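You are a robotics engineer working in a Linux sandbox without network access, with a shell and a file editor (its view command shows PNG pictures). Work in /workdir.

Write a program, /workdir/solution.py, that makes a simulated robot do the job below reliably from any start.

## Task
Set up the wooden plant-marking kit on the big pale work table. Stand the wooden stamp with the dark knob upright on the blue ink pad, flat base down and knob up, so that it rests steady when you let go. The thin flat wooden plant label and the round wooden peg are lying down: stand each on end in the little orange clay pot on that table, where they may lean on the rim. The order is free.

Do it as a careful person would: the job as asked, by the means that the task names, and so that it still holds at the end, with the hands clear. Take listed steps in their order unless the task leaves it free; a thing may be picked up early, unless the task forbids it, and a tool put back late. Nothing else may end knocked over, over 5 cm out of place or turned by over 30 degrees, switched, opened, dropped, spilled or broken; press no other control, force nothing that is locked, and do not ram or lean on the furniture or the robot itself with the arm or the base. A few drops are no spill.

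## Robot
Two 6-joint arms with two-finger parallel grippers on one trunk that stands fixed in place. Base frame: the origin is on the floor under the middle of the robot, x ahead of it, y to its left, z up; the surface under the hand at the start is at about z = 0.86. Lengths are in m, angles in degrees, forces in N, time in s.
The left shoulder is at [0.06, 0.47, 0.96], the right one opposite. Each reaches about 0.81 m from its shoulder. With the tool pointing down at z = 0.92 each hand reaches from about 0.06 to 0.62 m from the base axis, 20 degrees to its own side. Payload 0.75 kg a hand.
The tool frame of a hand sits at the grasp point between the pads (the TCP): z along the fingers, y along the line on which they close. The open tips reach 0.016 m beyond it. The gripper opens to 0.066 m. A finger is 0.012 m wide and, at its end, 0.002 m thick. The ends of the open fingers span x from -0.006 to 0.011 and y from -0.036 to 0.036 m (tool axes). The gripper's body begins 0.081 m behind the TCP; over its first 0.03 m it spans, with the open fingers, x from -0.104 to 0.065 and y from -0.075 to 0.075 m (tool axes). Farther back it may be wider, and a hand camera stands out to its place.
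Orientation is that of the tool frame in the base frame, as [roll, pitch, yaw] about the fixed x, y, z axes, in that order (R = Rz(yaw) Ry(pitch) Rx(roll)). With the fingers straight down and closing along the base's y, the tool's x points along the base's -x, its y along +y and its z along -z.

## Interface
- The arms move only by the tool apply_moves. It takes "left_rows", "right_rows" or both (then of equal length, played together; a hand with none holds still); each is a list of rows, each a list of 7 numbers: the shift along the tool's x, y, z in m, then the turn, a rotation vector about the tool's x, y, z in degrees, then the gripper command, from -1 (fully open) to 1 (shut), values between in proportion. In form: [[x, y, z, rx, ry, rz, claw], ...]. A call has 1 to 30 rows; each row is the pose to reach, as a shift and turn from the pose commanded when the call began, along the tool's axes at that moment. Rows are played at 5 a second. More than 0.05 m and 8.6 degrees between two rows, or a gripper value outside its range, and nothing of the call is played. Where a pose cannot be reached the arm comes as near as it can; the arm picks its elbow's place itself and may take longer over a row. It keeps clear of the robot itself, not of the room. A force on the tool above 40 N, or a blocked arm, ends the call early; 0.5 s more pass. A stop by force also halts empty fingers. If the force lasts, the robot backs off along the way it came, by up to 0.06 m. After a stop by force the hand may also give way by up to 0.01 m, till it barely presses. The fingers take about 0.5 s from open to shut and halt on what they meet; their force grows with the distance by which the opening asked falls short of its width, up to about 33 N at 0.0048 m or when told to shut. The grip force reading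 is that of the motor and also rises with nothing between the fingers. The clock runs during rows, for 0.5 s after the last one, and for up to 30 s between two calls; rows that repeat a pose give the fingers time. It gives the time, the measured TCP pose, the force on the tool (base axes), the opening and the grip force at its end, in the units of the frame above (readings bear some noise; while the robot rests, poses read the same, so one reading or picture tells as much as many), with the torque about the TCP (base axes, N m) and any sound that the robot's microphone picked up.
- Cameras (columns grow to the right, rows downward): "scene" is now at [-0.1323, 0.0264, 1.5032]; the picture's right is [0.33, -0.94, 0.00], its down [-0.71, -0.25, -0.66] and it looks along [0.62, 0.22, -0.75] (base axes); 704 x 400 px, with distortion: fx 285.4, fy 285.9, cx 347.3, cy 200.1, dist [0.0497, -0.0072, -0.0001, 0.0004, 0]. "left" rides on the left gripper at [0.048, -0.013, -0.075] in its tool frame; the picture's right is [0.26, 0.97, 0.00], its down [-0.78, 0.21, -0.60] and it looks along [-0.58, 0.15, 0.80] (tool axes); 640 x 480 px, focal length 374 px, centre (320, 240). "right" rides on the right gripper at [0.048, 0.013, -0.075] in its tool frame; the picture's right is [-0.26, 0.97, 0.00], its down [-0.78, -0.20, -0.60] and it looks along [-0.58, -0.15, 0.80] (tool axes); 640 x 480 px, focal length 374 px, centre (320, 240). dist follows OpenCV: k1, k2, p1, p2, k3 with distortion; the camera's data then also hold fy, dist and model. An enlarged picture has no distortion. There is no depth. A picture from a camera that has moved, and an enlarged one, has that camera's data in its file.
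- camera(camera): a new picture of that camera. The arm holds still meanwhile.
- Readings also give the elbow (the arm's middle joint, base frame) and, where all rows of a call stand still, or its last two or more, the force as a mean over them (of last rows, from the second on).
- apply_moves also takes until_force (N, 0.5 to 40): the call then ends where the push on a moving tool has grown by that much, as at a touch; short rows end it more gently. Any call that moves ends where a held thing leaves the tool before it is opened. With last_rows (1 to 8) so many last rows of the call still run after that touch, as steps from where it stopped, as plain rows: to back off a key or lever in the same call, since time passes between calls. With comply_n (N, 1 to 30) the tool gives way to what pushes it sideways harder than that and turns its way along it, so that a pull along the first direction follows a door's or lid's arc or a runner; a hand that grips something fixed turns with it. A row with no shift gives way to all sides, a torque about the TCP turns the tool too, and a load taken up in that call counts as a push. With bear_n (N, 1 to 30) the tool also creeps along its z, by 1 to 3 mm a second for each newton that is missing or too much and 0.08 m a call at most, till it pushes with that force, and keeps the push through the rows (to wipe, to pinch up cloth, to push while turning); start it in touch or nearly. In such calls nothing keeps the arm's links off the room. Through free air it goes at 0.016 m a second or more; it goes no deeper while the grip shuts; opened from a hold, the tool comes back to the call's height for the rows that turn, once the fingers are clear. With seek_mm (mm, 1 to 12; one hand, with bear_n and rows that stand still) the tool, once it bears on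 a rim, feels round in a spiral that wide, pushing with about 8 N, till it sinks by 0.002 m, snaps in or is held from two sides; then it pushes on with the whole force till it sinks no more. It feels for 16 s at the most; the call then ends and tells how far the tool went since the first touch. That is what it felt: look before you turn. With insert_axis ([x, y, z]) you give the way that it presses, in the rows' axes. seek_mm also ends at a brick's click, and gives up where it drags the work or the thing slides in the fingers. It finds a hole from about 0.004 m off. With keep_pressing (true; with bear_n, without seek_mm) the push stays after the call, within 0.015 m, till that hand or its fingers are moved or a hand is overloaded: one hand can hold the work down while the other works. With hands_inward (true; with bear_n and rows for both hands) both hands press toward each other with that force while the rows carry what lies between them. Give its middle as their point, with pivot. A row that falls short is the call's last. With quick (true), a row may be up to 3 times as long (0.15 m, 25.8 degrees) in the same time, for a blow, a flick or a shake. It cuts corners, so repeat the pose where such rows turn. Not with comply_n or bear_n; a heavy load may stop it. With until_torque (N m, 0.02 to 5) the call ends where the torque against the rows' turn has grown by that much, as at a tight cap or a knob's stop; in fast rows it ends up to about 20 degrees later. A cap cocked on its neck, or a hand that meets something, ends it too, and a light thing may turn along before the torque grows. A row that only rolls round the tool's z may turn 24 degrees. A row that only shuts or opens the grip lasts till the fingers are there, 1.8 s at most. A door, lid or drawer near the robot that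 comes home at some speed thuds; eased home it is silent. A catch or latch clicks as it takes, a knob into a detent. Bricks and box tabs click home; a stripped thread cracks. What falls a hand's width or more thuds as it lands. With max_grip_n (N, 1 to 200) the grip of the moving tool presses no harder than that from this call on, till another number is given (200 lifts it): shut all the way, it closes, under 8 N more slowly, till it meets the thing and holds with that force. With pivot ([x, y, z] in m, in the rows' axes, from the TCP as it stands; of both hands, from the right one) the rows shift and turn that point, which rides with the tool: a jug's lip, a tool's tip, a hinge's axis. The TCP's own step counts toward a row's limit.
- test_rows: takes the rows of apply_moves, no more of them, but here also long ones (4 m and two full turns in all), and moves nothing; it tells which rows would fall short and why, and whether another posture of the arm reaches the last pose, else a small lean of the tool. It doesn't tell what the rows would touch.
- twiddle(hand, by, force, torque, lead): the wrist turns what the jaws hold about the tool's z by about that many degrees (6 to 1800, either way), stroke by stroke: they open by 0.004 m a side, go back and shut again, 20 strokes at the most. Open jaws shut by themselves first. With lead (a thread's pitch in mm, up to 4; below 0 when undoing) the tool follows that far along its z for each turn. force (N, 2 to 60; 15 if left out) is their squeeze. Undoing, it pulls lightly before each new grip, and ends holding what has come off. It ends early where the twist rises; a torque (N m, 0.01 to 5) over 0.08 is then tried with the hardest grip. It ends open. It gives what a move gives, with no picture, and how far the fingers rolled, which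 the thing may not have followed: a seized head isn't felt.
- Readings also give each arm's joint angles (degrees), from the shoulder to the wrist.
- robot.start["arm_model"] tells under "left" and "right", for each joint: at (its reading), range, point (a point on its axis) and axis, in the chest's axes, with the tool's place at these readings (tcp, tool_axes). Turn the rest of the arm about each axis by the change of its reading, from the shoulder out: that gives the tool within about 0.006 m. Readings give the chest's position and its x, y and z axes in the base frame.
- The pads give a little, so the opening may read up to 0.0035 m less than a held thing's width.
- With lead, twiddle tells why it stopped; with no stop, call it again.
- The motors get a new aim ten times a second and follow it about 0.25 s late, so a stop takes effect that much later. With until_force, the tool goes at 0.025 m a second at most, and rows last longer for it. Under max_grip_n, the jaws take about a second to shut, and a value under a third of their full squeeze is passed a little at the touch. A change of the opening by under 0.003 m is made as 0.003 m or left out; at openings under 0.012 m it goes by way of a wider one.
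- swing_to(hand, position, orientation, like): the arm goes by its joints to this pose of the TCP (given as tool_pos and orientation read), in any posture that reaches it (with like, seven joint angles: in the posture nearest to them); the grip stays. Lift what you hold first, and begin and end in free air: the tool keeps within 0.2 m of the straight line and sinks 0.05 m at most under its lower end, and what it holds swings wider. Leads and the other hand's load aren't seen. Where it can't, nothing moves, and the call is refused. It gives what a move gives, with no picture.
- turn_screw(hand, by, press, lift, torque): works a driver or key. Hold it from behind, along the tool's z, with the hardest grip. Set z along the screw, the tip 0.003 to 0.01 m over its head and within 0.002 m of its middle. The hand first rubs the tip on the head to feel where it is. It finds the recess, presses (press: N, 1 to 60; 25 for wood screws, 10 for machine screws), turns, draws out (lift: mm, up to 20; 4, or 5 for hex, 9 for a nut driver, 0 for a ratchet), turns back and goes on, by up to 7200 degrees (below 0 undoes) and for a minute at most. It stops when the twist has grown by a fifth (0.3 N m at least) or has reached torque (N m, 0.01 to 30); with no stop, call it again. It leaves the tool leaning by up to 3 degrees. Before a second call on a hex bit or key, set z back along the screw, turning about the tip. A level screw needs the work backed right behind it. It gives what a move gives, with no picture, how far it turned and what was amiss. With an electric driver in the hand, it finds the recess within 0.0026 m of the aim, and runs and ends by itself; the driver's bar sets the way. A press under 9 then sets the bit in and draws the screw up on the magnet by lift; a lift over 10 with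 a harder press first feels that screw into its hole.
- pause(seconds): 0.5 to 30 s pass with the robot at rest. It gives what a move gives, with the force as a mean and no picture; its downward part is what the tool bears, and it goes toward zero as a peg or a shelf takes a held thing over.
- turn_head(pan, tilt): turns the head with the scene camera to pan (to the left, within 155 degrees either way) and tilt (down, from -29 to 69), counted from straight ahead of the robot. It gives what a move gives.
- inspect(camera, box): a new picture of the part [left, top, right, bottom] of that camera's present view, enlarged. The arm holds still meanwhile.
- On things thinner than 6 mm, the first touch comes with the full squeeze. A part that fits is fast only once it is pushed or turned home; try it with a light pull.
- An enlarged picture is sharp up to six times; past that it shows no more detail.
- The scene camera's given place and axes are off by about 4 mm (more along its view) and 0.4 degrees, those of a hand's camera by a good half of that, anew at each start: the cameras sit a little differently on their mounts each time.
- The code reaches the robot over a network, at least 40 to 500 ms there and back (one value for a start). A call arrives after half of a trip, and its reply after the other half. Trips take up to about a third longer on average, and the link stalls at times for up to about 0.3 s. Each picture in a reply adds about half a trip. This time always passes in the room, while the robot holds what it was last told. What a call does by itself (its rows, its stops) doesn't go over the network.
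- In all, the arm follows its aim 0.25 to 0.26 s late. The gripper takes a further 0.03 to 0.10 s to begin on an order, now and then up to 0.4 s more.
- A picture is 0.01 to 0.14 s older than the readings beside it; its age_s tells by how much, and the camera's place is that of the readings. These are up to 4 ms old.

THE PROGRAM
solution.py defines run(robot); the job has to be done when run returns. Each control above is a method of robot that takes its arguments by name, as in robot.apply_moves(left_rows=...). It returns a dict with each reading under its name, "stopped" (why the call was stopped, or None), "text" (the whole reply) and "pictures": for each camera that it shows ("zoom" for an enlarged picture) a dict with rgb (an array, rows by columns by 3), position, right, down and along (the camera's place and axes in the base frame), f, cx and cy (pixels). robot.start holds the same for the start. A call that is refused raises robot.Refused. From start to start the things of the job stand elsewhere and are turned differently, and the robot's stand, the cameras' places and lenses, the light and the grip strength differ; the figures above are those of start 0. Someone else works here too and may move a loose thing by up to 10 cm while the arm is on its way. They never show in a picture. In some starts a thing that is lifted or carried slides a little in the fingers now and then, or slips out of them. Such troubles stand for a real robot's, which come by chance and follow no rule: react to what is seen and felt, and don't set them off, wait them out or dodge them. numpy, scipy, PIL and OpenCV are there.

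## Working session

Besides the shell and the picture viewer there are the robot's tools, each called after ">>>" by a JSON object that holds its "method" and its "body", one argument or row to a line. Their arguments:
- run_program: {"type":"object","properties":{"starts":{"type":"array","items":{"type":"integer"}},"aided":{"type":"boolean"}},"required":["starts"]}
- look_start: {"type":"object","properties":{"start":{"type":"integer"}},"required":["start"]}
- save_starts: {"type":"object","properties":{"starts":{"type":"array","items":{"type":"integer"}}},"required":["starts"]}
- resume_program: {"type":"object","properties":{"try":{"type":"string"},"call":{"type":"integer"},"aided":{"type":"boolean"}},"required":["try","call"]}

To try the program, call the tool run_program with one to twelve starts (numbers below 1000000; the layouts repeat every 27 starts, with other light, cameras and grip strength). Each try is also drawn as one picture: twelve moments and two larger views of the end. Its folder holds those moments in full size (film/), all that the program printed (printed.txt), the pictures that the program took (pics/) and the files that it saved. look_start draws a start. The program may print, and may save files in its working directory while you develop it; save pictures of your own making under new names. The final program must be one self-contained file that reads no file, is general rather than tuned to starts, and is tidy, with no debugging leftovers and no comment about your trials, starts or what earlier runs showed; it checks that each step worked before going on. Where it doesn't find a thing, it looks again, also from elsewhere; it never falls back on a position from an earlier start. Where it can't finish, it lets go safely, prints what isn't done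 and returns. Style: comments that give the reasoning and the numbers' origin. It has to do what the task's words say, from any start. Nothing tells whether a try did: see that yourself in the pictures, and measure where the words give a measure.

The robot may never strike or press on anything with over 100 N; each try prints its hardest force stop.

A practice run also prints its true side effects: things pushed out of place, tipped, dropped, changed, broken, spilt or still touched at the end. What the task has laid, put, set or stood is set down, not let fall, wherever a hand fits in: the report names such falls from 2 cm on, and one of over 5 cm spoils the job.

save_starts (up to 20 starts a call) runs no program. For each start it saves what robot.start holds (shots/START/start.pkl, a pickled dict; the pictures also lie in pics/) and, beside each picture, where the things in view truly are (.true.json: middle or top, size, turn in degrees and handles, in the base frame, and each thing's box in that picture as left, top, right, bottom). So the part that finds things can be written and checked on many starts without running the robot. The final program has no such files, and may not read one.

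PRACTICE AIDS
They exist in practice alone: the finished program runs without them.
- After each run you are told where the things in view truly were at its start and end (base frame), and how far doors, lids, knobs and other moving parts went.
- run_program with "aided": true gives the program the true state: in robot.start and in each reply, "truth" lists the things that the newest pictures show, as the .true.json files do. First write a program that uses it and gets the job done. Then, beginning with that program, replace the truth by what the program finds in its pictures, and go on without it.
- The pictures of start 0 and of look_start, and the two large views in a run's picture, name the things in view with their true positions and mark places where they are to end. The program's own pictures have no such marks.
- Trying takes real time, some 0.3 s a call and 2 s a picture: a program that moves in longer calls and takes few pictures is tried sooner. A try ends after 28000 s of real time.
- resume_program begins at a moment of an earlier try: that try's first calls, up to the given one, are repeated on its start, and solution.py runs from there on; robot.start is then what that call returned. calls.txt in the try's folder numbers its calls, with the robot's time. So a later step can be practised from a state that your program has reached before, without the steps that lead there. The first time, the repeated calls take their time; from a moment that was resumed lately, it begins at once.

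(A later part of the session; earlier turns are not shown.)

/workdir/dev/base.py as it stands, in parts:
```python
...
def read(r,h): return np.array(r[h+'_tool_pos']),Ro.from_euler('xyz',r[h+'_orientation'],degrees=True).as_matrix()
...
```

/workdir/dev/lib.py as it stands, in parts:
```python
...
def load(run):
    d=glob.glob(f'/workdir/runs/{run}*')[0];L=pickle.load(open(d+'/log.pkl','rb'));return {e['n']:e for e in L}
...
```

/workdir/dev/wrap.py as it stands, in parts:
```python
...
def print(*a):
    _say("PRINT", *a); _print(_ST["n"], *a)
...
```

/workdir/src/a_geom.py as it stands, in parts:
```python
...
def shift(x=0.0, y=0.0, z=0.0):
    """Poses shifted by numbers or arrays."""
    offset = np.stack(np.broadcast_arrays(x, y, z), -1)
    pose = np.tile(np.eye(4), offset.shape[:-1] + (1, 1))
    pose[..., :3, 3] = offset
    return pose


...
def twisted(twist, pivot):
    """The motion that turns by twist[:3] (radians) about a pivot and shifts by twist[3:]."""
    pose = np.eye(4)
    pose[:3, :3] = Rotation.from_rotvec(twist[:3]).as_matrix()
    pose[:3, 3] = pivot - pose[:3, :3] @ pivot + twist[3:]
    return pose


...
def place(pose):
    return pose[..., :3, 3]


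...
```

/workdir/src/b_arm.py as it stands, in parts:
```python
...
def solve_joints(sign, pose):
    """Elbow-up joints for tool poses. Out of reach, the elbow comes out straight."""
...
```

```bash
cd /workdir && cat src/e_job.py
```

```text
# --------------------------------------------------------------------------------- the job

ROUNDS = 16  # three are needed when nothing is moved and nothing slips
# The two mills at the back, as the head camera shows them: the colour of each one's base plate,
# and the height of the crank handle that sticks out 0.12 m before the plate's front edge.
MILLS = (("green", 0.965), ("red", 0.925))
# A stick that pokes out of the pot looks like one that lies half hidden behind it,
# so it is surely on the table only where this share of it is in view.
WHOLE = 0.85
TOO_TIGHT = 20  # a plan that costs more would push something aside


def same_place(a, b):
    """Whether two sightings agree within 3 mm, whichever way round the thing was taken."""
    axis = Z if a.kind in STICKS else X
    aligned = a.kind == "pot" or abs(a.pose[:3, axis] @ b.pose[:3, axis]) > np.cos(np.radians(5))
    return aligned and norm(a.middle - b.middle) < 0.003


class Job:
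    def __init__(self, robot):
        self.robot = robot
        self.arms = [Arm(robot, "left"), Arm(robot, "right")]
        self.things = {}  # by kind, all that is known and not in a hand
        self.fixtures = []  # solids round the machines
        self.front = self.back = None  # x of the table's edge, and of the nearest machines
        self.carried = set()  # kinds that have been in a hand, so may be in the pot
        self.tries = {(arm.side, kind): 0 for arm in self.arms for kind in GOAL}
        self.overview = None

    def others(self, *kinds):
        return [thing for kind, thing in self.things.items() if kind not in kinds]

    def solids(self, *kinds):
        """Everything to keep clear of, save the things of these kinds."""
        return self.fixtures + [solid for thing in self.others(*kinds) for solid in thing.solids()]

    # The head camera.

    def enlarge(self, points, border):
        """An enlarged picture of the part of the view that holds these points."""
        pixels = self.overview.project(np.array(points))
        border = border * self.overview.scale(np.mean(points, 0))
        box = np.clip([pixels.min(0) - border, pixels.max(0) + border], 0, self.overview.size)
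        reply = self.robot.inspect(camera="scene", box=[int(edge) for edge in box.ravel()])
        return Picture(reply["pictures"]["zoom"])

    def close_up(self, *things):
        return self.enlarge([thing.at(height) for thing in things
                             for height in (0, HEIGHT[thing.kind])], 0.06)

    def tiles(self):
        """The whole work area in two pictures that overlap by more than the label's length."""
        return [self.enlarge([(x, y, TABLE) for x in (AREA_LOW[X], AREA_HIGH[X]) for y in ys], 0.01)
                for ys in ((AREA_LOW[Y], 0.11), (-0.05, AREA_HIGH[Y]))]

    def find_bounds(self, tiles):
        """Find the table's front edge, and fence off the row of machines along its back."""
        def from_above(colour, height):
            return np.max([tile.from_above(colour, height) for tile in tiles], 0)

        # The table's front face looks like a label, so nothing is looked for before the edge.
        bright = from_above("table", 0)[:, np.abs(AREA_Y[0]) < 0.4].mean(1) > 0.7
        self.front = AREA_X[bright.argmax(), 0]
        x, y = np.meshgrid(*[np.arange(-36, 37) * CELL] * 2, indexing="ij")
        # The front strip of a base plate, 0.11 m wide, with bare table before and beside it.
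        plate = (x >= 0) & (x < 0.024) & (np.abs(y) < 0.055)
        bare = (x > -0.024) & (x < 0.024) & (np.abs(y) < 0.07) & ~plate
        fronts, fixtures = [], []
        for colour, height in MILLS:
            answer = cv2.filter2D(from_above(colour, 0.006), -1, plate / plate.sum() - bare / bare.sum())
            if answer.max() < 0.25:
                raise Setback(f"the {colour} mill is not in sight")
            fronts.append(area_points(0).reshape(-1, 3)[answer.argmax()])
            # A plate may be half hidden, so its handle is then measured by itself.
            handle = Thing("handle", shift(*fronts[-1][:2] - [0.12, 0], height) @ turn(Y, 90))
            doubt = np.diag([0, 0, 0, 0.01, 0.02, 0]) ** 2
            found, match = self.close_up(handle).refine(handle, [], 0.035, doubt, handle.middle)
            radius, handle = (0.017, found) if match.contrast > FOUND else (0.03, handle)
            fixtures.append(Solid(handle.pose, (-radius, -radius, -0.005), (radius, radius, 0.12), True))
        # Wheel and cranks hang 0.032 m before the plates; further right, a press stands 0.06 m out.
        # All are taken 5 mm larger than they are: better to brush the kit than a machine.
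        self.back, right = np.mean(fronts, 0)[X] - 0.037, fronts[0][Y] - 0.2
        self.fixtures = fixtures + [Solid(shift(), (self.back, right, TABLE + 0.045), (2, 2, 2)),
                                    Solid(shift(), (self.back + 0.03, right, 0), (2, 2, 2)),
                                    Solid(shift(), (self.back - 0.03, -2, 0), (2, right, 2))]

    def search(self, kind, pictures, least_seen=0):
        """The best find of a thing on the table in any of the pictures, or None."""
        finds = [find for picture in pictures
                 for find in picture.search(kind, self.others(kind), (self.front, self.back + 0.025))]
        return max((find for find in finds if find[1].seen >= least_seen), key=merit, default=None)

    def find(self, kind, tiles, least_seen=0):
        """Look for one thing on the table, then measure it in a close-up. None if not found."""
        find, known = self.search(kind, tiles, least_seen), self.things.get(kind)
        if find is None:
            return None
        if known and kind not in self.carried and same_place(find[0], known):
            return known
        picture = self.close_up(find[0])
        thing = (self.search(kind, [picture], least_seen) or find)[0]
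        return picture.right_way_round(thing, self.others()) if kind in STICKS else thing

    def find_in_pot(self, kinds, picture=None):
        """Find these sticks in the pot, the clearest first, since it may hide the other."""
        while kinds := [kind for kind in kinds if kind not in self.things]:
            picture = picture or self.close_up(Thing("label", self.things["pot"].pose))
            thing, match = max((picture.search_pot(kind, self.things["pot"], self.others())
                                for kind in kinds), key=lambda find: find[1].contrast)
            if match.contrast < FOUND * 0.8:
                return
            self.things[thing.kind] = thing

    def survey(self):
        """Find all five things anew, with a hand camera where the head camera fails."""
        tiles = self.tiles()
        if not self.fixtures:
            self.find_bounds(tiles)
        last = dict(self.things)
        for kind in KIT:
            self.things[kind] = self.find(kind, tiles, WHOLE * (kind in STICKS))
            if self.things[kind] is None:
                del self.things[kind]
        if "pot" in self.things:
            self.find_in_pot([kind for kind in STICKS if kind in self.carried
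                              and (kind not in last or last[kind].middle[Z] > TABLE + 0.03)])
        for kind in (kind for kind in KIT if kind not in self.things):
            glimpse = self.find(kind, tiles)
            if glimpse and kind not in self.carried:
                self.things[kind] = glimpse
            else:
                self.scout(kind, glimpse or last.get(kind))

    # The hand cameras.

    def look(self, arm, target=None):
        """Match the arm to the known things that its camera shows.

        Returns the picture and the kinds that were seen in their places. The target counts
        most, so that what error remains lies elsewhere.
        """
        shot = self.robot.camera(camera=arm.side)["pictures"][arm.side]
        picture = Picture(shot, arm.pose @ np.linalg.inv(arm.read_pose))
        others = self.others() + ([arm.held.moved(arm.pose)] if arm.held else [])
        rows, pivot = arm.sensitivity(arm.joints), place(arm.pose)
        doubt = rows @ arm.doubt @ rows.T
        sights = []
        for thing in sorted(self.others(), key=lambda thing: thing.kind != target):
            if picture.depth(thing.middle) < 0.05 or (thing.kind in STICKS and thing.standing):
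                continue  # behind the camera, or in the pot, where its pose is known but roughly
            rates = picture.rates(thing.middle[None], pivot)[0]
            spread = np.sqrt(np.linalg.eigvalsh(rates @ doubt @ rates.T).max())
            match = picture.match(thing, picture.visible(thing, others), int(min(3 * spread + 6, 100)))
            if match.contrast > FOUND * 0.8:
                noise = 3 + picture.scale(thing.middle) * (0.002 + 0.02 * (1 - match.seen))
                sights.append((thing, rates / noise, match.offset / noise))
        # One error of the hand has to explain all offsets; a moved thing will not fit in.
        for count in range(len(sights), 0, -1):
            for chosen in combinations(sights, count):
                things, rates, offsets = zip(*chosen)
                rates, offsets = np.vstack(rates), np.concatenate(offsets)
                weighed = np.linalg.solve(rates @ doubt @ rates.T + np.eye(2 * count), offsets)
                if offsets @ weighed > 10 + 4 * count:
                    continue
                plays = [0.0005 if thing.kind == target else 0.0015 for thing in things]
                reach = 0.007 * max(picture.scale(thing.middle) for thing in things)
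                twist, information, pull = picture.align(
                    things, plays, others, pivot, doubt, doubt @ rates.T @ weighed, reach)
                motion = twisted(twist, pivot)
                if all(picture.match(thing.moved(motion), picture.visible(thing, others)).contrast
                       > FOUND * 0.8 for thing in things):
                    # The things seem to have moved by the opposite of the hand's error.
                    noise = np.linalg.inv(information + np.eye(6) * 1e-3)
                    believed = arm.pose
                    arm.learn(rows, -noise @ pull, noise)
                    picture.camera = arm.pose @ np.linalg.inv(believed) @ picture.camera
                    return picture, {thing.kind for thing in things}
        return picture, set()

    def viewpoint(self, arm, point, near):
        """Joints, close to the given ones, for a view of the point and of many known things."""
        rng = np.random.default_rng(sum(self.tries.values()))
        heading, tilt, roll, back = rng.uniform([0, 0, -180, 0.13], [360, 45, 180, 0.2], (6000, 4)).T
        # That puts the point a little above the gap between the fingertips in the picture.
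        poses = shift(*point) @ pointing(heading, tilt) @ turn(Z, roll) @ shift(0.2 * back, 0, -back)
        cost = np.abs(arm.joints_for(poses) - near).max(-1) / 40
        marks = np.array([point] + [thing.middle for thing in self.others()])
        camera = poses @ arm.mount
        local = carry(np.linalg.inv(camera), marks)
        framed = (np.abs(local[..., :2]) < local[..., 2:] * [0.7, 0.5]).all(-1)
        finger = FINGER_BALLS + [0, OPEN / 2, 0, 0.003]
        fingers = np.vstack([finger, finger * [1, -1, 1, 1]])
        framed &= in_view(place(camera), marks, carry(poses, fingers[:, :3]), fingers[:, 3])
        cost += np.where(framed[:, 0], -0.6 * framed.sum(-1), np.inf)
        # Before its first look the hand may be a good centimetre off, so it keeps well away.
        lower = [(poses, OPEN), (shift(0.015, 0, -0.03) @ poses, OPEN)]
        cost = rate(arm, lower, self.solids(), cost + 4)
        if not np.isfinite(cost.min()):
            raise Setback(f"the {arm.side} hand gets no view of the place")
        return arm.joints_for(poses[cost.argmin()])

    def scout(self, kind, last):
        """Search with a hand camera: where the thing last was, behind the pot, and all over."""
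        points = [last.middle] if last else []
        if "pot" in self.things:
            points.append(self.overview.along_ray(self.things["pot"].at(HEIGHT["pot"]), 0))
        points += [np.array([x, y, TABLE]) for y in (0.35, 0.1, -0.1, -0.35) for x in (0.32, 0.52)]
        for point in points:
            arm = self.arms[int(point[Y] < 0)]
            self.park([other for other in self.arms if other is not arm])
            self.travel(arm, self.viewpoint(arm, point, arm.joints))
            picture = self.look(arm)[0]
            if find := self.search(kind, [picture], WHOLE):
                self.things[kind] = find[0]
            elif kind in STICKS and kind in self.carried and "pot" in self.things:
                self.find_in_pot([kind], picture)
            if kind in self.things:
                break
        self.park(self.arms)

    # Moving things.

    def travel(self, arm, joints, more_solids=()):
        arm.follow(plan_route(arm, joints, self.solids() + list(more_solids)))

    def park(self, arms, more_solids=()):
        """Take these arms out to the sides, open, where they hide nothing from the head camera."""
        for arm in arms:
            joints = arm.joints_for(shift(0.25, -0.55 * arm.sign, 1.16) @ pointing(0, 0))
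            if np.abs(joints - arm.joints).max() > 10:
                self.travel(arm, joints, more_solids)
            if arm.claw > -1:
                arm.grip(OPEN)

    def in_place(self, thing, picture, arm):
        """Whether the head camera shows the thing where it was. None if it is hidden."""
        others = self.others() + ([arm.held.moved(arm.pose)] if arm.held else [])
        found, match = picture.refine(thing, others, 0.01)
        if match.contrast > FOUND:
            return bool(norm(found.middle - thing.middle) < 0.006)
        return False if match.seen > 0.4 else None

    def confirm(self, arm, kind):
        """See that the thing is still there, and return how far the grasp has to follow it."""
        thing = self.things[kind]
        picture, seen = self.look(arm, kind)
        slide = picture.slide(thing, picture.visible(thing, self.others())) if kind in STICKS else 0
        if kind in seen and abs(slide) < 0.025:
            # Under 6 mm is more likely the slant of the view than a misplaced end.
            motion = shift(*thing.pose[:3, Z] * slide * (abs(slide) > 0.006))
            self.things[kind] = thing.moved(motion)
            return motion
        if self.in_place(thing, self.close_up(thing), arm):
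            return shift()
        raise Setback(f"the {kind} is not where it was")

    def pick(self, arm, kind, grasp):
        thing = self.things[kind]
        self.travel(arm, self.viewpoint(arm, thing.middle, arm.joints_for(shift(z=HOVER) @ grasp)))
        grasp = self.confirm(arm, kind) @ grasp
        self.travel(arm, arm.joints_for(shift(z=HOVER) @ grasp))
        arm.grip(APPROACH[kind])
        grasp = self.confirm(arm, kind) @ grasp
        arm.settle(shift(z=0.02) @ grasp, 0.003)
        grasp = self.confirm(arm, kind) @ grasp
        if thing.standing:
            arm.settle(grasp)
        else:
            # The label is but 4 mm thick, so the fingertips feel for the table first.
            arm.settle(shift(z=0.014) @ grasp)
            arm.line(shift(z=0.008) @ grasp)
            if arm.lower(0.02):
                too_high = place(arm.pose)[Z] - place(grasp)[Z]
                if abs(too_high) < 0.007:  # more is no error of the arm: the tips met something else
                    arm.learn(arm.sensitivity(arm.joints)[5:], [-too_high], np.eye(1) * 0.001 ** 2)
            else:  # this end juts out over an edge
                arm.settle(shift(z=-0.004) @ grasp)
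        arm.grip(0)
        arm.held, arm.taken_at = in_hand(self.things.pop(kind), arm.pose), arm.pose
        self.carried.add(kind)
        self.check_hold(arm)
        arm.line(shift(z=HOVER) @ grasp, 0.008)
        self.check_hold(arm)

    def check_hold(self, arm):
        """The opening reads the thing's width, less up to 3.5 mm that the pads give."""
        kind = arm.held.kind
        if not WIDTH[kind] - 0.008 < arm.opening < WIDTH[kind] + 0.005:
            if arm.opening < 0.001:  # even the label held by its faces reads more
                arm.held = None
            raise Setback(f"the {kind} is not properly in the fingers")

    def measure_hold(self, arm, picture):
        """See how the thing sits in the fingers: it may have slid, or swivelled about them.
        Returns whether the picture showed that."""
        tool = arm.pose
        axes = np.kron(np.eye(2), tool[:3, :3])
        doubt = axes @ np.diag([0.025, 0.1, 0.025, 0.005, 0.003, 0.005]) ** 2 @ axes.T
        # A wide swivel is rare, so it is tried only if need be and has to fit better.
        for swivels, least in (([0], FOUND), ([-45, -30, -15, 15, 30, 45], 0.6)):
            guesses = [arm.held.moved(tool @ turn(Y, swivel)) for swivel in swivels]
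            thing, match = max((picture.refine(guess, self.others(), 0.025, doubt, place(tool))
                                for guess in guesses), key=merit)
            if match.contrast > least:
                arm.held = thing.moved(np.linalg.inv(tool))
                return True
        return False

    def site(self, kind, side_costs=np.zeros(len(SIDES))):
        return Site(self.things[GOAL[kind]], self.solids(kind, GOAL[kind]),
                    place(self.overview.camera), side_costs)

    def deliver(self, arm, side_costs):
        """Carry the held thing to its base and set it down."""
        kind, just_seen = arm.held.kind, False
        for _ in range(7):
            base = self.things[GOAL[kind]]
            cost, tool = plan_goal(arm, self.site(kind, side_costs))
            if cost > TOO_TIGHT:
                break
            self.travel(arm, arm.joints_for(lead_in(kind, tool, CARRY_IN[kind])))
            self.check_hold(arm)
            planned = arm.held.moved(tool)
            seen_by_hand = base.kind in self.look(arm, base.kind)[1]
            picture = self.close_up(base, arm.held.moved(arm.pose))
            in_place = self.in_place(base, picture, arm)
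            all_seen = self.measure_hold(arm, picture) and (in_place or seen_by_hand)
            if in_place is not False and (all_seen or just_seen):
                now = arm.held.moved(tool)
                if norm(now.at(0) - planned.at(0)) > 0.015 or abs(now.lean - planned.lean) > 4:
                    continue  # it sits so differently in the fingers that the plan is void
                if self.set_down(arm, shift(*planned.at(0) - now.at(0)) @ tool):
                    return
            self.look_from_aside(arm, base)
            just_seen = True
        raise Setback(f"the {kind} cannot be brought to the {GOAL[kind]}")

    def look_from_aside(self, arm, base):
        """Take the held thing to where the head camera sees both it and all round its base,
        and measure them anew."""
        x, y, spin = grid(*[np.arange(-0.24, 0.25, 0.04)] * 2, np.arange(-75, 76, 25))
        here, eye = place(arm.pose), place(self.overview.camera)
        poses = shift(x, y, 0.03) @ shift(*here) @ turn(Z, spin) @ shift(*-here) @ arm.pose
        joints = arm.joints_for(poses)
        # The base may have been moved by 0.1 m, so all that lies so far round it should show.
        around = carry(base.pose, lathed("", (0.13, 0), (0.06, 0.03), (0.03, 0.07)).points)
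        cost = 10 * (~in_view(eye, around, *arm.balls(joints, arm.opening, arm.held))).mean(-1)
        cost += 10 * (~in_view(eye, carry(poses, cover(arm.held)[:, :3]),
                               *arm.balls(joints, arm.opening))).mean(-1)
        cost += 4 * np.hypot(x, y) + np.abs(spin) / 100
        # Over the bare table it shows best, and would land well if it slipped out.
        cost += 10 * ramp(np.abs(place(poses)[:, X] - (self.front + self.back) / 2 + 0.03), 0.1, 0.2)
        cost = rate(arm, [(poses, arm.opening)], self.solids(), cost)
        self.travel(arm, joints[cost.argmin()])
        self.check_hold(arm)
        found = self.find(base.kind, self.tiles(), 0.75)
        if found is None:
            raise Setback(f"the {base.kind} is not in sight")
        potted = {kind: self.things.pop(kind).moved(shift(*found.middle - base.middle))
                  for kind in STICKS if base.kind == "pot" and self.is_done(kind)}
        self.things[base.kind] = found
        self.find_in_pot(potted)
        self.things = potted | self.things
        self.measure_hold(arm, self.close_up(arm.held.moved(arm.pose)))

    def set_down(self, arm, tool):
        """Lower the held thing and let go, unless its base has gone at the last moment."""
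        kind = arm.held.kind
        arm.settle(lead_in(kind, tool, CARRY_IN[kind]), 0.003)
        arm.settle(lead_in(kind, tool, 0.008), 0.002)
        arm.line(lead_in(kind, tool, 0))
        self.check_hold(arm)
        base = self.things[GOAL[kind]]
        if self.in_place(base, self.close_up(base), arm) is False:
            arm.line(lead_in(kind, tool, CARRY_IN[kind]))
            return False
        # The stamp must stand before it is let go. A stick needs no push, which would only
        # swivel it: it stops at the pot's floor as reckoned, or sooner if it touches.
        arm.lower(LAST + (0.014 if kind == "stamp" else 0.004))
        self.let_go(arm)
        return True

    def let_go(self, arm):
        thing, arm.held = arm.held.moved(arm.pose), None
        arm.grip(RELEASE[thing.kind])
        arm.line(arm.pose @ shift(z=-HOVER), 0.008)
        self.things[thing.kind] = thing
        if thing.kind in STICKS and thing.standing:
            # It has toppled to the rim, on a side that is not known yet: give it a wide berth.
            reach = Solid(self.things["pot"].pose, (-0.05, -0.05, 0), (0.05, 0.05, 0.125), True)
            self.park([arm], [reach])

    def put_back(self, arm):
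        """Lay the held thing down as it was picked up, on the nearest free spot."""
        x, y = grid(*[np.arange(-0.12, 0.13, 0.02)] * 2)
        poses = shift(x, y) @ arm.taken_at
        balls = cover(arm.held)
        off_table = Solid(shift(), (-2, -2, 0), (self.front, 2, 2))
        gap = gaps(self.solids() + [off_table], carry(poses, balls[:, :3]), balls[:, 3]).min(-1)
        cost = rate(arm, [(shift(z=HOVER) @ poses, OPEN), (poses, OPEN)], self.solids(),
                    5 * np.hypot(x, y) + crowding(gap))
        spot = poses[cost.argmin()]
        if norm(place(arm.pose) - place(arm.taken_at)) > 0.01:  # else it is not lifted yet
            self.travel(arm, arm.joints_for(shift(z=HOVER) @ spot))
            arm.line(shift(z=HOVER - 0.01) @ spot)
            arm.lower(HOVER + HEIGHT["pad"])
        self.let_go(arm)

    def free(self, arm):
        """After a setback: put down what the hand holds, or lift it out from among the things."""
        if arm.held and arm.opening > 0.001:
            self.put_back(arm)
        elif place(arm.pose)[Z] < TABLE + 0.06:
            arm.line(shift(z=HOVER) @ arm.pose)
        arm.held = None

    def plans(self, kind, site):
        return [plan_transfer(arm, self.things[kind], site, self.tries[arm.side, kind])
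                for arm in self.arms]

    def transfer(self, kind):
        site = self.site(kind)
        if kind == "peg" and "label" in self.things and not self.is_done("label"):
            # The label is harder to bring in, so the peg leaves it the best side of the pot.
            site = self.site(kind, sides_taken(self.plans("label", self.site("label"))))
        cost, arm, grasp, _ = min(self.plans(kind, site), key=lambda plan: plan.cost)
        self.tries[arm.side, kind] += 1
        if cost > TOO_TIGHT:
            raise Setback(f"neither arm can bring the {kind} to the {GOAL[kind]}")
        self.pick(arm, kind, grasp)
        self.deliver(arm, site.side_costs)

    def is_done(self, kind):
        thing, base = self.things.get(kind), self.things.get(GOAL[kind])
        if thing is None or base is None:
            return False
        if kind in STICKS:
            return is_in(thing, base) and thing.standing
        # Upright at the height of the felt, with its middle 10 mm or more inside the felt's edge.
        foot = place(np.linalg.inv(base.pose) @ thing.pose)
        spare = SHAPES["pad"][1].points.max(0) - np.abs(foot)
        return thing.lean < 10 and spare[:2].min() > 0.01 and foot[Z] > HEIGHT["pad"] / 2

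    def work(self):
        """Go on till all is seen to be done, and return what is not."""
        for round_number in range(ROUNDS + 1):
            try:
                for arm in self.arms:
                    self.free(arm)
                self.park(self.arms)
                if self.overview is None:
                    self.robot.turn_head(pan=0, tilt=45)  # takes in the whole work area
                    self.overview = Picture(self.robot.camera(camera="scene")["pictures"]["scene"])
                self.survey()
                # The peg goes in before the label: it is shorter, so leaves more room to work.
                left = [kind for kind in GOAL if not self.is_done(kind)
                        and kind in self.things and GOAL[kind] in self.things]
                if not left or round_number == ROUNDS:
                    break
                self.transfer(min(left, key=lambda kind: sum(
                    self.tries[arm.side, kind] for arm in self.arms) // 3))
            except (Setback, self.robot.Refused) as setback:
                print(f"Trying again: {setback}.")
        return [kind for kind in GOAL if not self.is_done(kind)]


def run(robot):
    undone = Job(robot).work()
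    for kind in undone:
        print(f"Not done: the {kind} is not seen standing at the {GOAL[kind]}.")
    if not undone:
        print("Done: the stamp stands on the pad, the peg and the label in the pot.")
```

```bash
cd /workdir && cat dev/lag.py dev/wrap.py dev/sm.py dev/lib.py dev/ed.py dev/ev.py; cat runs/015_start53/events.txt | head -80
```

```text
exec(open('dev/lib.py').read())
np.set_printoptions(precision=1,suppress=True,linewidth=200)
def rp(r,s):
    T=shift(*r[s+'_tool_pos']);T[:3,:3]=Rotation.from_euler('xyz',r[s+'_orientation'],degrees=True).as_matrix();return T
run=sys.argv[1];side=sys.argv[2];sg=-1 if side=='left' else 1;a,b=map(int,sys.argv[3:5])
L=load(run);aim=rp(pickle.load(open(f'shots/{int(run.split("start")[1])}/start.pkl','rb')),side)
for n,e in L.items():
    rows=e['kw'].get(side+'_rows')
    if rows:
        r=np.array(rows[-1]);aim=aim@twisted(np.r_[np.radians(r[3:6]),r[:3]],np.zeros(3));R=rp(e['rep'],side)
        if a<=n<=b:print(n,len(rows),'z %.1f'%(R[2,3]*1000),(place(aim)-place(R))*1000,solve_joints(sg,aim)-solve_joints(sg,R),solve_joints(sg,R),e['rep'][side+'_wrist_force'])


# ======== development wrapper ========
import pickle, traceback, builtins, time
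np.set_printoptions(precision=1, suppress=True, linewidth=200)
_LOG, _EV, _ST = [], [], {"n": 0, "t": 0, "truth": {}}
def _say(*a):
    _EV.append("%3d %5.1f " % (_ST["n"], _ST["t"]) + " ".join(str(x) for x in a))
_print = builtins.print
def print(*a):
    _say("PRINT", *a); _print(_ST["n"], *a)
class _Robot:
    def __init__(s, r): s._r = r; s.start = r.start; s.Refused = r.Refused
    def __getattr__(s, name):
        f = getattr(s._r, name)
        def call(**kw):
            rep = f(**kw); _ST["n"] += 1; _ST["t"] = rep.get("clock", _ST["t"])
            job = _ST.get("job")
            e = dict(n=_ST["n"], name=name, kw=kw, rep={k: v for k, v in rep.items() if k not in ("text", "pictures")}, pics={})
            for k, p in rep.get("pictures", {}).items():
                e["pics"][k] = dict(p, rgb=cv2.imencode(".png", p["rgb"])[1])
            if job and e["pics"]:
                e["things"] = {k: t.pose for k, t in job.things.items() if t}
                e["arms"] = {a.side: dict(error=a.error, doubt=a.doubt, read=a.read_pose, held=a.held and (a.held.kind, a.held.pose)) for a in job.arms}
            if rep.get("stopped"): _say("STOPPED", rep["stopped"])
            _LOG.append(e); return rep
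        return call
def _tap(cls, name, tell):
    f = getattr(cls, name) if cls else globals()[name]
    def g(*a, **k):
        before = tell(None, *a, **k); out = f(*a, **k); _say(name, before(out)); return out
    setattr(cls, name, g) if cls else globals().__setitem__(name, g)
def _d(a, b):
    return "%s mm %s deg" % ((place(b) - place(a)) * 1000, np.degrees(Rotation.from_matrix(b[:3, :3] @ a[:3, :3].T).as_rotvec()))
def _th(t): return "None" if t is None else "%s %s lean %.0f" % (t.kind, t.middle * 1000, t.lean)
def _look(_, job, arm, target=None):
    p = arm.pose; return lambda o: "%s %s %s %s" % (arm.side, target, sorted(o[1]), _d(p, arm.pose))
_tap(Job, "look", _look)
_tap(Job, "find", lambda _, j, k, *t: lambda o: _th(o))
_tap(Job, "find_bounds", lambda _, j, t: lambda o: "front %.3f back %.3f %s" % (j.front, j.back, [(place(np.linalg.inv(s.inward)) * 1000, s.half[0]) for s in j.fixtures[:2]]))
_tap(Job, "in_place", lambda _, j, t, p, a: lambda o: "%s %s" % (o, t.kind))
_tap(Job, "confirm", lambda _, j, a, k: lambda o: place(o) * 1000)
def _mh(_, job, arm, pic):
    h = arm.held; return lambda o: "%s tool frame foot %s, middle %s" % (o, _d(h.pose, arm.held.pose), (arm.held.middle - h.middle) * 1000)
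_tap(Job, "measure_hold", _mh)
_tap(Picture, "search_pot", lambda _, p, k, *a: lambda o: "%s c%.2f s%.2f" % (_th(o[0]), o[1].contrast, o[1].seen))
_tap(Job, "look_from_aside", lambda _, j, a, b: lambda o: "")
_tap(Arm, "settle", lambda _, a, pose, *r: lambda o: "%s miss %s" % (place(pose) * 1000, _d(pose, a.pose)))
def _lo(_, a, d):
    p = a.pose; return lambda o: "%s %s F %s" % (o, _d(p, a.pose), _LOG[-1]["rep"][a.side + "_wrist_force"])
_tap(Arm, "lower", _lo)
_tap(Arm, "grip", lambda _, a, o_: lambda o: "%.3f -> %.4f %s N" % (o_, a.opening, _LOG[-1]["rep"][a.side + "_grasp_force"]))
_tap(Job, "travel", lambda _, j, a, q, *r: lambda o: "%s %s miss %s open %.4f" % (a.side, q.round(), a.joints - q, a.opening))
_tl = lambda T: np.degrees(np.arccos(-T[2, 2]))
_tap(None, "plan_transfer", lambda _, a, t, *r: lambda o: "%s %s cost %.1f tilt %.0f" % (a.side, t.kind, o.cost, _tl(o.grasp)))
_tap(None, "plan_goal", lambda _, a, *r: lambda o: "cost %.1f tilt %.0f" % (o[0], _tl(o[1])))
_init = Job.__init__
def _init2(s, r): _init(s, r); _ST["job"] = s
Job.__init__ = _init2
_run = run
def run(robot):
    t0 = time.process_time()
    try: _run(_Robot(robot))
    except Exception: _say(traceback.format_exc()); _print(traceback.format_exc()[-900:])
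    finally:
        _say("cpu %.0f" % (time.process_time() - t0))
        open("events.txt", "w").write("\n".join(_EV) + "\n"); pickle.dump(_LOG, open("log.pkl", "wb"))
# short summary of runs: python3 dev/sm.py 009
import sys,glob,re
for d in sorted(glob.glob(f'/workdir/runs/{sys.argv[1]}*'),key=lambda d:int(d.split('start')[1])):
    ev=open(d+'/events.txt').read().split('\n');o=[]
    for l in ev:
        w=l.split()
        if len(w)<3:continue
        if w[2]=='lower':o.append('lo%s%s'%(w[3][0],re.findall(r'-?\d+\.?\d*',l.split('[')[1])[2]))
        if w[2]=='grip' and w[3]=='0.000':o.append('g%.1f'%(float(w[5])*1000))
        if w[2]=='plan_goal':o.append('c'+w[4])
        if w[2]=='measure_hold':o.append('mh'+','.join('%.0f'%float(x) for x in re.findall(r'-?\d+\.?\d*',l.split('foot')[1])[:6]))
        if w[2]=='look_from_aside':o.append('ASIDE')
        if w[2]=='measure_hold' and w[3]=='False':o[-1]='mhNO'
        if w[2]=='in_place' and w[3]!='True':o.append('B'+w[3])
        if w[2]=='confirm' and re.search('[1-9]',l.split('confirm')[1]):o.append('SL'+l.split('confirm')[1].replace(' ',''))
        if w[2]=='search_pot':o.append('%s:%s/%s'%(w[3][0],w[-3],w[-2][1:]))
        if w[2]=='plan_transfer' and w[3]=='left':o.append('|'+w[4])
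        if w[2] in('PRINT','STOPPED'):o.append('<%s %s>'%(w[0],' '.join(w[3:]).replace('Trying again: ','')[:34]))
    print(d.split('/')[-1],' '.join(o))
import sys,json,glob,pickle,time,os
sys.path.insert(0,'/workdir');from mont import mont
exec(''.join(open(f'/workdir/src/{f}.py').read() for f in('a_geom','b_arm','c_plan','d_see','e_job')))
np.set_printoptions(precision=2,suppress=True,linewidth=200)
exec(open('/workdir/dev/tp.py').read().split('\n',3)[3].split('if __name__')[0])
exec('def drawn'+open('/workdir/dev/ts.py').read().split('def drawn')[1].split('if __name__')[0])
def load(run):
    d=glob.glob(f'/workdir/runs/{run}*')[0];L=pickle.load(open(d+'/log.pkl','rb'));return {e['n']:e for e in L}
def shot(e):
    p=list(e['pics'].values())[0];return dict(p,rgb=cv2.imdecode(p['rgb'],1))
def picture(e):
    k=list(e['pics'])[0];C=np.eye(4)
    if k in('left','right'):
        a=e['arms'][k];sg=-1 if k=='left' else 1
        C=shift(*a['error'][6:])@link_frames(sg,solve_joints(sg,a['read'])+a['error'][:6])[1]@np.linalg.inv(a['read'])
    return Picture(shot(e),C)
def known(e):
    T={k:Thing(k,p) for k,p in e['things'].items()}
    for k,a in e['arms'].items():
        sg=-1 if k=='left' else 1
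        if a['held']:T[a['held'][0]]=Thing(a['held'][0],shift(*a['error'][6:])@link_frames(sg,solve_joints(sg,a['read'])+a['error'][:6])[1]@a['held'][1])
    return T
def ab(rgb):
    r,g,b=np.moveaxis(np.log(cv2.GaussianBlur(np.float32(rgb),(0,0),1)+4),-1,0);a=r-g;b=b-g;m=(g>np.percentile(g,60))
    a-=np.median(a[m]);b-=np.median(b[m])
    return [np.uint8(np.clip(128+x*500,0,255))[...,None].repeat(3,2) for x in(a,b)]
def show(items,cols=4,scale=.6,maps=True):
    ims=[];lab=[]
    for r,ns in items:
        L=load(r)
        for n in ns:
            e=L[n];P=picture(e);ims+=[drawn(shot(e),P,known(e).values())]+[cmap(P)]*maps;lab+=[f'{r} {n}']*(1+maps)
    mont(ims,cols,'/workdir/v/a.png',scale,lab)
def sub(f,*pairs):
    s=open(f'/workdir/src/{f}.py').read()
    for a,b in pairs:
        if isinstance(a,tuple):
            i=s.index(a[0]);j=s.index(a[1],i) if a[1] else len(s);s=s[:i]+b+s[j:]
        else:
            assert s.count(a)==1,(f,a,s.count(a));s=s.replace(a,b)
    open(f'/workdir/src/{f}.py','w').write(s)
# evaluate aided runs from the last truth in their logs
import sys,glob,pickle,numpy as np
N={'rubber stamp':'stamp','ink pad':'pad','dolly peg':'peg','seedling pot':'pot','plant label':'label'}
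for d in sorted(glob.glob(f'/workdir/runs/{sys.argv[1]}*'),key=lambda d:int(d.split('start')[1])):
    L=pickle.load(open(d+'/log.pkl','rb'));T={};F={}
    for e in L:
        for t in e['rep'].get('truth') or []:
            if t['name'] in N:T[N[t['name']]]=t;F.setdefault(N[t['name']],t)
    c=lambda k,D=T:np.array(D[k]['centre'])*1000
    o=lambda a,b:np.hypot(*(c(a)-c(b))[:2])
    print(d.split('/')[-1],'stamp off %.0f z%.0f t%s | peg off %.0f %s | label off %.0f %s | pot moved %.0f pad %.0f'%(o('stamp','pad'),c('stamp')[2],T['stamp']['tilt'],o('peg','pot'),T['peg']['foot_top_z'],o('label','pot'),T['label']['foot_top_z'],np.hypot(*(c('pot')-c('pot',F))[:2]),np.hypot(*(c('pad')-c('pad',F))[:2])))
  2   6.0 travel left [-23. -26.  95.   0. 110. -23.] miss [-2.   0.3 -0.2  1.2 -0.  -1.7] open 0.0661
  3  11.2 travel right [-23. -26.  95.   0. 110. -23.] miss [-1.8  0.4 -0.1  1.   0.3 -1.4] open 0.0661
  9  12.5 find_bounds front 0.246 back 0.672 [(array([644.7, -46.3, 965. ]), np.float64(0.017)), (array([643.8, 355.3, 925. ]), np.float64(0.017))]
 10  12.5 find pad [551.3  62.2 867.5] lean 0
 11  12.5 find pot [516.2 -74.7 894. ] lean 0
 12  12.5 find stamp [295.3  85.7 896. ] lean 0
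 13  12.5 find peg [ 420.2 -183.5  867. ] lean 90
 14  12.5 find label [345.3  -4.2 862. ] lean 90
 14  12.5 plan_transfer left stamp cost 0.3 tilt 30
 14  12.5 plan_transfer right stamp cost 1.2 tilt 50
 16  30.2 travel left [  33.  -12.  110.   26.   64. -105.] miss [-0.6 -0.4  0.5  0.7  0.1  0. ] open 0.0661
 17  30.2 look left stamp ['label', 'peg', 'pot', 'stamp'] [-1.  -2.9  0.8] mm [ 1.1 -1.2  1.5] deg
 17  30.2 confirm [0. 0. 0.]
 18  32.6 travel left [ 45.  14.  96.  32.  66. -87.] miss [ 0.2 -0.1  0.3 -0.4  0.1 -0.5] open 0.0661
 19  34.0 grip 0.066 -> 0.0661 0.0 N
 20  34.0 look left stamp ['label', 'peg', 'stamp'] [-4.1 -2.  -2.2] mm [ 0.2 -0.4  0. ] deg
 20  34.0 confirm [0. 0. 0.]
 22  36.4 settle [295.   85.2 939.8] miss [-1.3 -0.2 -0. ] mm [-0.4 -0.   0.1] deg
 23  36.4 look left stamp ['label', 'peg', 'stamp'] [-0.1 -0.4 -1.3] mm [-0.1  0.  -0.1] deg
 23  36.4 confirm [0. 0. 0.]
 27  40.7 settle [295.   85.2 919.8] miss [ 0.7 -1.3  3.1] mm [-0.2 -0.5 -0.4] deg
 28  42.4 grip 0.000 -> 0.0247 33.4 N
 29  44.3 plan_goal cost 0.5 tilt 30
 30  47.3 travel left [ 33.  43.  44.  18.  68. -40.] miss [-0.   0.8 -0.9  0.4  0.7  0.4] open 0.0243
 31  47.3 look left pad ['peg', 'pot'] [ 0.1  0.8 -0.1] mm [ 0.  -0.   0.1] deg
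 32  47.3 in_place True pad
 32  47.3 measure_hold True tool frame foot [-2.6 -1.1  1.8] mm [ 0.1 -2.2 -1.5] deg, middle [-1.4 -0.6  1.2]
 34  50.0 settle [546.5  77.2 974.5] miss [ 0.9 -0.2  1.6] mm [-0.1 -0.3 -0.1] deg
 38  54.0 settle [550.5  67.  955.4] miss [-1.3  1.9 -1.6] mm [ 0.4  0.6 -0.1] deg
 40  55.0 in_place True pad
 43  58.4 lower True [-0.3 -1.7 13.7] mm [-0.8 -0.9 -0.4] deg F [-2.7, 2.1, -8.6]
 44  59.9 grip 0.046 -> 0.0464 0.1 N
 47  68.3 travel left [-23. -23.  93.   0. 110. -23.] miss [-2.  -1.6  1.3  1.4 -0.8 -1.9] open 0.0464
 48  69.8 grip 0.066 -> 0.0661 0.1 N
 50  69.8 find pad [551.3  62.2 867.5] lean 0
 50  69.8 find pot [516.2 -74.7 894. ] lean 0
 51  69.8 find stamp [587.3  12.8 880.4] lean 106
 51  69.8 find peg [ 420.2 -183.5  867. ] lean 90
 51  69.8 find label [345.3  -4.2 862. ] lean 90
 51  69.8 plan_transfer left stamp cost inf tilt 10
 51  69.8 plan_transfer right stamp cost inf tilt 10
 51  69.8 PRINT Trying again: neither arm can bring the stamp to the pad.
 53  69.8 find pad [551.3  62.2 867.5] lean 0
 53  69.8 find pot [516.2 -74.7 894. ] lean 0
 54  69.8 find stamp [587.2  12.8 880.4] lean 106
 54  69.8 find peg [ 420.2 -183.5  867. ] lean 90
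 54  69.8 find label [345.3  -4.2 862. ] lean 90
 54  69.8 plan_transfer left stamp cost inf tilt 10
 54  69.8 plan_transfer right stamp cost inf tilt 10
 54  69.8 PRINT Trying again: neither arm can bring the stamp to the pad.
 56  69.8 find pad [551.3  62.2 867.5] lean 0
 56  69.8 find pot [516.2 -74.7 894. ] lean 0
 57  69.8 find stamp [587.3  12.7 880.4] lean 106
 57  69.8 find peg [ 420.2 -183.5  867. ] lean 90
 57  69.8 find label [345.3  -4.2 862. ] lean 90
 57  69.8 plan_transfer left label cost 0.9 tilt 20
 57  69.8 plan_transfer right label cost 0.9 tilt 10
 57  69.8 plan_transfer left peg cost inf tilt 10
 57  69.8 plan_transfer right peg cost 2.5 tilt 0
 58  88.2 travel right [ 16.  23.  69.  26. 101. -25.] miss [-0.5 -0.3  0.4  0.4  0.2  0.5] open 0.0661
 59  88.2 look right peg ['label', 'peg', 'pot', 'stamp'] [-3.4 -4.6 13.2] mm [4.9 0.6 1.1] deg
 59  88.2 confirm [0. 0. 0.]
 60  90.9 travel right [40. 33. 68. -0. 78. -2.] miss [ 0.2  0.2 -0.9 -0.2  0.1 -0.3] open 0.0661
 61  92.4 grip 0.040 -> 0.0399 0.1 N
 62  92.4 look right peg ['peg', 'pot'] [-0.2 -0.7 -3.2] mm [ 0.1  0.5 -0.1] deg
 62  92.4 confirm [-0. -0. -0.]
 65  96.0 settle [ 450.5 -156.7  896. ] miss [-0.  -0.6 -0.7] mm [-0.4  0.2  0.2] deg
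 66  96.0 look right peg ['peg', 'pot'] [-0.4  0.   0.2] mm [-0.1  0.1  0.1] deg
 66  96.0 confirm [0. 0. 0.]
 67  97.5 settle [ 450.5 -156.7  890. ] miss [-0.1  0.   1.1] mm [ 0.  -0.1  0. ] deg
 73 103.0 lower True [-0.7 -0.9 -7.5] mm [-0.1  0.1 -0.2] deg F [-5.0, -1.7, 8.8]
 74 104.5 grip 0.000 -> 0.0110 33.3 N
 75 106.5 plan_goal cost 1.9 tilt 73
 76 111.5 travel right [ 28.  34.  71.  80.  56. -97.] miss [ 0.2  0.4 -0.5 -0.9  0.3  1. ] open 0.0106
 77 111.5 look right pot [] [0. 0. 0.] mm [0. 0. 0.] deg
 78 111.5 in_place True pot
 78 111.5 measure_hold True tool frame foot [-1.5 -0.9 -3.1] mm [ 0.   1.3 -0.2] deg, middle [-1.5 -0.7 -2.1]
 78 111.5 settle [ 516.5  -52.7 1040.2] miss [-0.5 -0.9 -1.1] mm [-0.6  0.5  0.4] deg
 81 116.0 settle [516.5 -52.7 973.2] miss [-0.3 -1.1  0.5] mm [-0.3 -0.3 -0.1] deg
 83 116.9 in_place True pot
```

```bash
cd /workdir && cat > dev/lag.py <<'EOF'
exec(open('dev/lib.py').read())
np.set_printoptions(precision=1,suppress=True,linewidth=220)
def rp(r,s):
    T=shift(*r[s+'_tool_pos']);T[:3,:3]=Rotation.from_euler('xyz',r[s+'_orientation'],degrees=True).as_matrix();return T
run=sys.argv[1];side=sys.argv[2];sg=-1 if side=='left' else 1;a,b=map(int,sys.argv[3:5])
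L=load(run);aim=None
for n,e in L.items():
    if aim is None:
        if side+'_tool_pos' in e['rep'] and not e['kw'].get(side+'_rows'): aim=rp(e['rep'],side)
        elif e['kw'].get(side+'_rows'):
            f=f'shots/{int(run.split("start")[1])}/start.pkl'
            aim=rp(pickle.load(open(f,'rb')),side)
    rows=e['kw'].get(side+'_rows')
    if rows:
        r=np.array(rows[-1]);aim=aim@twisted(np.r_[np.radians(r[3:6]),r[:3]],np.zeros(3));R=rp(e['rep'],side)
        if a<=n<=b:print(n,len(rows),'z %.1f aimz %.1f'%(R[2,3]*1000,aim[2,3]*1000),(place(aim)-place(R))*1000,solve_joints(sg,aim)-solve_joints(sg,R),solve_joints(sg,R),e['rep'][side+'_wrist_force'])
EOF
ls shots | tr '\n' ' '
```

```text
0 1 10 11 12 13 14 15 16 17 18 19 2 20 21 22 23 24 25 26 27 28 29 3 30 31 32 33 34 35 36 37 38 39 4 5 6 7 8 9 
```

>>> {"method": "save_starts", "body": {
  "starts": [53,44,41,51]
}}

```text
shots/53: start.pkl, pics/000_scene.true.json, pics/000_right.true.json, pics/000_left.true.json
shots/44: start.pkl, pics/000_scene.true.json, pics/000_right.true.json, pics/000_left.true.json
shots/41: start.pkl, pics/000_scene.true.json, pics/000_right.true.json, pics/000_left.true.json
shots/51: start.pkl, pics/000_scene.true.json, pics/000_right.true.json, pics/000_left.true.json
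```

```bash
cd /workdir && python3 dev/lag.py 015_start53 left 30 46; echo; grep -n "lower\|settle" runs/015_start38/events.txt | head -20; grep -n "lower\|settle\|grip" runs/015_start44/events.txt | head -40
```

```text
30 11 z 971.4 aimz 966.9 [ 2.6  1.8 -4.5] [-0.   0.   0.7 -0.8 -1.  -0.1] [ 32.3  43.9  44.2  21.2  70.3 -41.5] [-25.6, 15.7, -8.2]
33 1 z 971.8 aimz 990.2 [-0.1  3.5 18.4] [-0.1 -2.7  1.8 -0.5 -1.2 -0.2] [ 32.1  43.7  44.4  20.8  70.5 -41.8] [29.1, -18.8, 4.6]
34 1 z 977.4 aimz 996.6 [-1.2  2.1 19.2] [-0.  -2.6  1.6 -0.1 -1.1 -0.1] [ 32.   42.6  45.5  21.   69.5 -42.5] [25.2, -17.1, 2.5]
35 2 z 953.7 aimz 952.7 [ 0.8 -2.1 -1. ] [ 0.3  0.2 -0.2 -0.7 -0.5  0.3] [ 32.8  45.3  45.1  21.   67.4 -42.5] [-23.9, 16.0, -4.3]
36 1 z 956.6 aimz 956.4 [-0.1 -1.2 -0.2] [ 0.2  0.1 -0.1 -0.4 -0.1 -0. ] [ 32.8  45.6  44.1  20.6  67.2 -41.7] [-26.2, 17.1, -6.6]
37 1 z 954.4 aimz 975.0 [-2.1  3.  20.6] [ 0.  -2.9  1.7 -0.4 -0.6 -0.2] [ 32.7  45.7  44.1  21.2  68.5 -42. ] [27.7, -19.2, 0.9]
38 1 z 955.2 aimz 977.1 [-1.1  1.4 21.9] [ 0.1 -2.9  1.7 -0.3 -1.1 -0.2] [ 32.6  45.5  44.2  20.8  68.7 -42.1] [11.2, -8.0, -3.7]
39 1 z 952.2 aimz 950.9 [ 1.3 -2.2 -1.3] [ 0.2  0.6 -0.8 -0.3 -0.1  0. ] [ 33.   46.1  44.   20.8  66.6 -42. ] [-23.9, 16.3, -4.5]
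41 1 z 938.5 aimz 932.2 [-1.3  0.8 -6.3] [ 0.1  0.4  0.1 -0.5  0.3  0.4] [ 33.   46.2  46.1  21.1  65.7 -42.8] [16.3, -9.7, 13.3]
42 2 z 955.3 aimz 984.3 [ 2.4 -1.4 29. ] [ 0.1 -2.  -1.1 -0.5  0.   0.3] [ 33.1  45.2  45.4  21.1  65.5 -42.7] [-1.1, 0.5, -6.9]
43 1 z 965.8 aimz 992.8 [ 1.6 -0.4 27. ] [ 0.1 -1.9 -1.1 -0.7  0.2  0.6] [ 33.   45.3  43.4  21.1  67.  -42.3] [-2.7, 2.1, -8.6]
44 3 z 967.1 aimz 992.8 [ 1.2 -0.9 25.7] [ 0.1 -1.8 -1.  -0.5  0.2  0.4] [ 33.   45.2  43.3  20.9  66.9 -42. ] [1.9, -0.7, -6.7]
45 6 z 1008.2 aimz 1025.7 [-2.3  3.2 17.5] [-0.  -2.3  1.1 -0.4 -0.4 -0.2] [ 31.8  38.5  47.6  21.2  69.4 -42.7] [22.4, -15.6, 1.7]
46 22 z 1157.0 aimz 1161.0 [-2.  -3.3  4. ] [ 1.8 -0.7 -0.3 -1.7  0.1  1.9] [-18.6 -17.7  89.9   6.2 105.5 -29. ] [11.0, 2.9, 8.5]

18: 24  35.0 settle [370.2  25.2 939.4] miss [-0.9  1.5 -1.1] mm [0.4 0.5 0.2] deg
21: 29  40.1 settle [370.2  25.2 919.4] miss [ 2.5 -0.8  5.3] mm [-0.5 -0.6 -0. ] deg
28: 36  49.3 settle [508.4 121.6 979.5] miss [-0.   1.6 -2.1] mm [0.4 0.4 0.2] deg
29: 40  53.4 settle [510.3 118.2 957.8] miss [ 2.3 -1.9  2.2] mm [-0.5 -0.9  0. ] deg
31: 46  58.6 lower True [0.3 0.3 0.6] mm [-0.   0.1 -0.1] deg F [-2.3, 0.6, -8.6]
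51: 59  85.3 settle [ 285.9 -298.8  896.2] miss [ 0.4  0.2 -0.2] mm [ 0.2  0.  -0.3] deg
54: 61  86.8 settle [ 285.9 -298.8  890.2] miss [-0.4  0.4 -0.2] mm [-0.   0.1 -0.2] deg
55: 67  92.5 lower True [ 0.6 -0.1 -5.9] mm [-0.  -0.2 -0.1] deg F [3.2, 2.3, 11.3]
62: 74 106.7 settle [ 349.7 -219.5 1043. ] miss [ 0.8  1.  -0.3] mm [ 0.3 -0.  -0. ] deg
63: 75 108.7 settle [ 349.7 -219.5  976. ] miss [-1.2 -0.6  0.4] mm [ 0.  -0.3 -0.1] deg
65: 82 114.8 lower False [  0.5   0.2 -13.7] mm [-0.1 -0.   0. ] deg F [1.9, -1.5, 5.1]
102:112 179.4 settle [ 329.8 -103.8  895.3] miss [ 0.1  1.4 -1.5] mm [-0.2  0.1  0.4] deg
105:117 184.0 settle [ 329.8 -103.8  889.3] miss [-0.1 -0.8 -1.7] mm [-0.3  0.1  0.2] deg
106:124 190.7 lower True [  0.3  -0.1 -10.2] mm [ 0.1  0.  -0.3] deg F [-5.7, -7.4, 2.3]
113:130 201.6 settle [ 320.  -183.2 1073.1] miss [-1.5  0.4  1. ] mm [ 0.1 -0.7 -0.3] deg
114:132 205.4 settle [ 320.  -183.2 1006.1] miss [-0.6  0.2 -0.3] mm [0.2 0.1 0.2] deg
116:139 211.5 lower False [  0.1  -0.1 -13.5] mm [ 0.  -0.2  0.1] deg F [2.6, 0.8, 5.9]
15: 17  25.3 grip 0.066 -> 0.0661 0.0 N
18: 19  26.7 settle [422.4 101.2 939.7] miss [-2.1 -1.1 -1.1] mm [-0.  -0.  -0.3] deg
21: 24  30.4 settle [422.4 101.2 919.7] miss [ 0.4  1.4 -0.8] mm [0.3 0.3 0.1] deg
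22: 25  32.0 grip 0.000 -> 0.0241 27.3 N
28: 29  37.6 settle [504.1  87.1 972.8] miss [ 1.3 -0.2  0.9] mm [ 0.3 -0.2 -0.6] deg
29: 30  39.0 settle [510.7  83.6 952.1] miss [-0.  -0.5 -1.1] mm [-0.1 -0.   0.2] deg
31: 38  44.6 lower True [ 1.  -1.8 -9.3] mm [-0.3 -0.2 -0.2] deg F [-4.1, 4.7, 0.5]
32: 39  46.0 grip 0.046 -> 0.0459 0.0 N
34: 43  55.1 grip 0.066 -> 0.0661 0.1 N
48: 51  72.2 grip 0.040 -> 0.0400 0.0 N
51: 53  73.6 settle [ 461.9 -233.6  895.9] miss [-0.1  1.4  0.3] mm [-0.  -0.4  0.3] deg
54: 57  76.1 settle [ 461.9 -233.6  889.9] miss [-0.3 -0.1 -0.8] mm [0.1 0.3 0. ] deg
55: 63  80.9 lower True [-0.2  0.4 -7.3] mm [ 0.1 -0.2  0.1] deg F [-6.4, 0.0, 8.8]
56: 64  82.3 grip 0.000 -> 0.0109 27.1 N
62: 69  90.5 settle [ 501.8  -52.7 1034.9] miss [ 1.5 -0.2 -0.4] mm [-0.2  0.2 -0.3] deg
63: 70  92.6 settle [501.8 -52.7 967.9] miss [ 0.2 -0.7 -0.7] mm [ 0.  0. -0.] deg
65: 77  97.4 lower False [  0.8   1.  -11.9] mm [ 0.4 -0.1 -0.1] deg F [7.9, 2.8, 6.9]
66: 78  98.8 grip 0.030 -> 0.0300 0.2 N
68: 82 109.7 grip 0.066 -> 0.0658 0.1 N
81: 91 124.4 grip 0.044 -> 0.0440 0.0 N
84: 95 127.3 settle [430.6  -0.1 895.9] miss [-0.9  0.2 -1.6] mm [ 0.2  0.2 -0.2] deg
87:100 130.7 settle [430.6  -0.1 889.9] miss [ 0.3 -0.5  1.1] mm [-0.1 -0.1 -0.2] deg
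88:105 134.6 lower True [ 0.2 -0.4 -2.4] mm [ 0.   0.1 -0.2] deg F [-6.8, 5.9, -5.8]
89:106 135.9 grip 0.000 -> 0.0000 21.1 N
92:110 145.9 grip 0.066 -> 0.0661 0.0 N
105:120 164.3 grip 0.044 -> 0.0440 0.0 N
110:125 172.4 grip 0.066 -> 0.0658 0.0 N
123:135 190.3 grip 0.044 -> 0.0440 0.0 N
126:138 192.4 settle [399.6 -51.1 895.3] miss [-0.3 -0.  -2.1] mm [ 0.1  0.1 -0.1] deg
129:141 194.2 settle [399.6 -51.1 889.3] miss [0.1 0.9 0.5] mm [-0.2 -0.2  0.4] deg
130:149 200.5 lower True [  1.7   0.1 -11.3] mm [ 0.4  0.1 -0. ] deg F [-2.3, -4.5, 6.7]
131:150 201.9 grip 0.000 -> 0.0168 27.0 N
147:165 222.6 settle [ 494.3 -108.4 1065.5] miss [ 1.1  0.9 -1.7] mm [ 0.3 -0.  -0.5] deg
148:168 226.1 settle [ 494.3 -108.4  998.5] miss [1.3 0.4 0.4] mm [ 0.2 -0.1 -0.1] deg
150:175 230.9 lower False [ -0.6  -0.4 -14.9] mm [-0.   0.2  0.1] deg F [-0.8, -0.4, 4.6]
151:176 232.3 grip 0.034 -> 0.0339 0.1 N
153:180 244.1 grip 0.066 -> 0.0658 0.1 N
```

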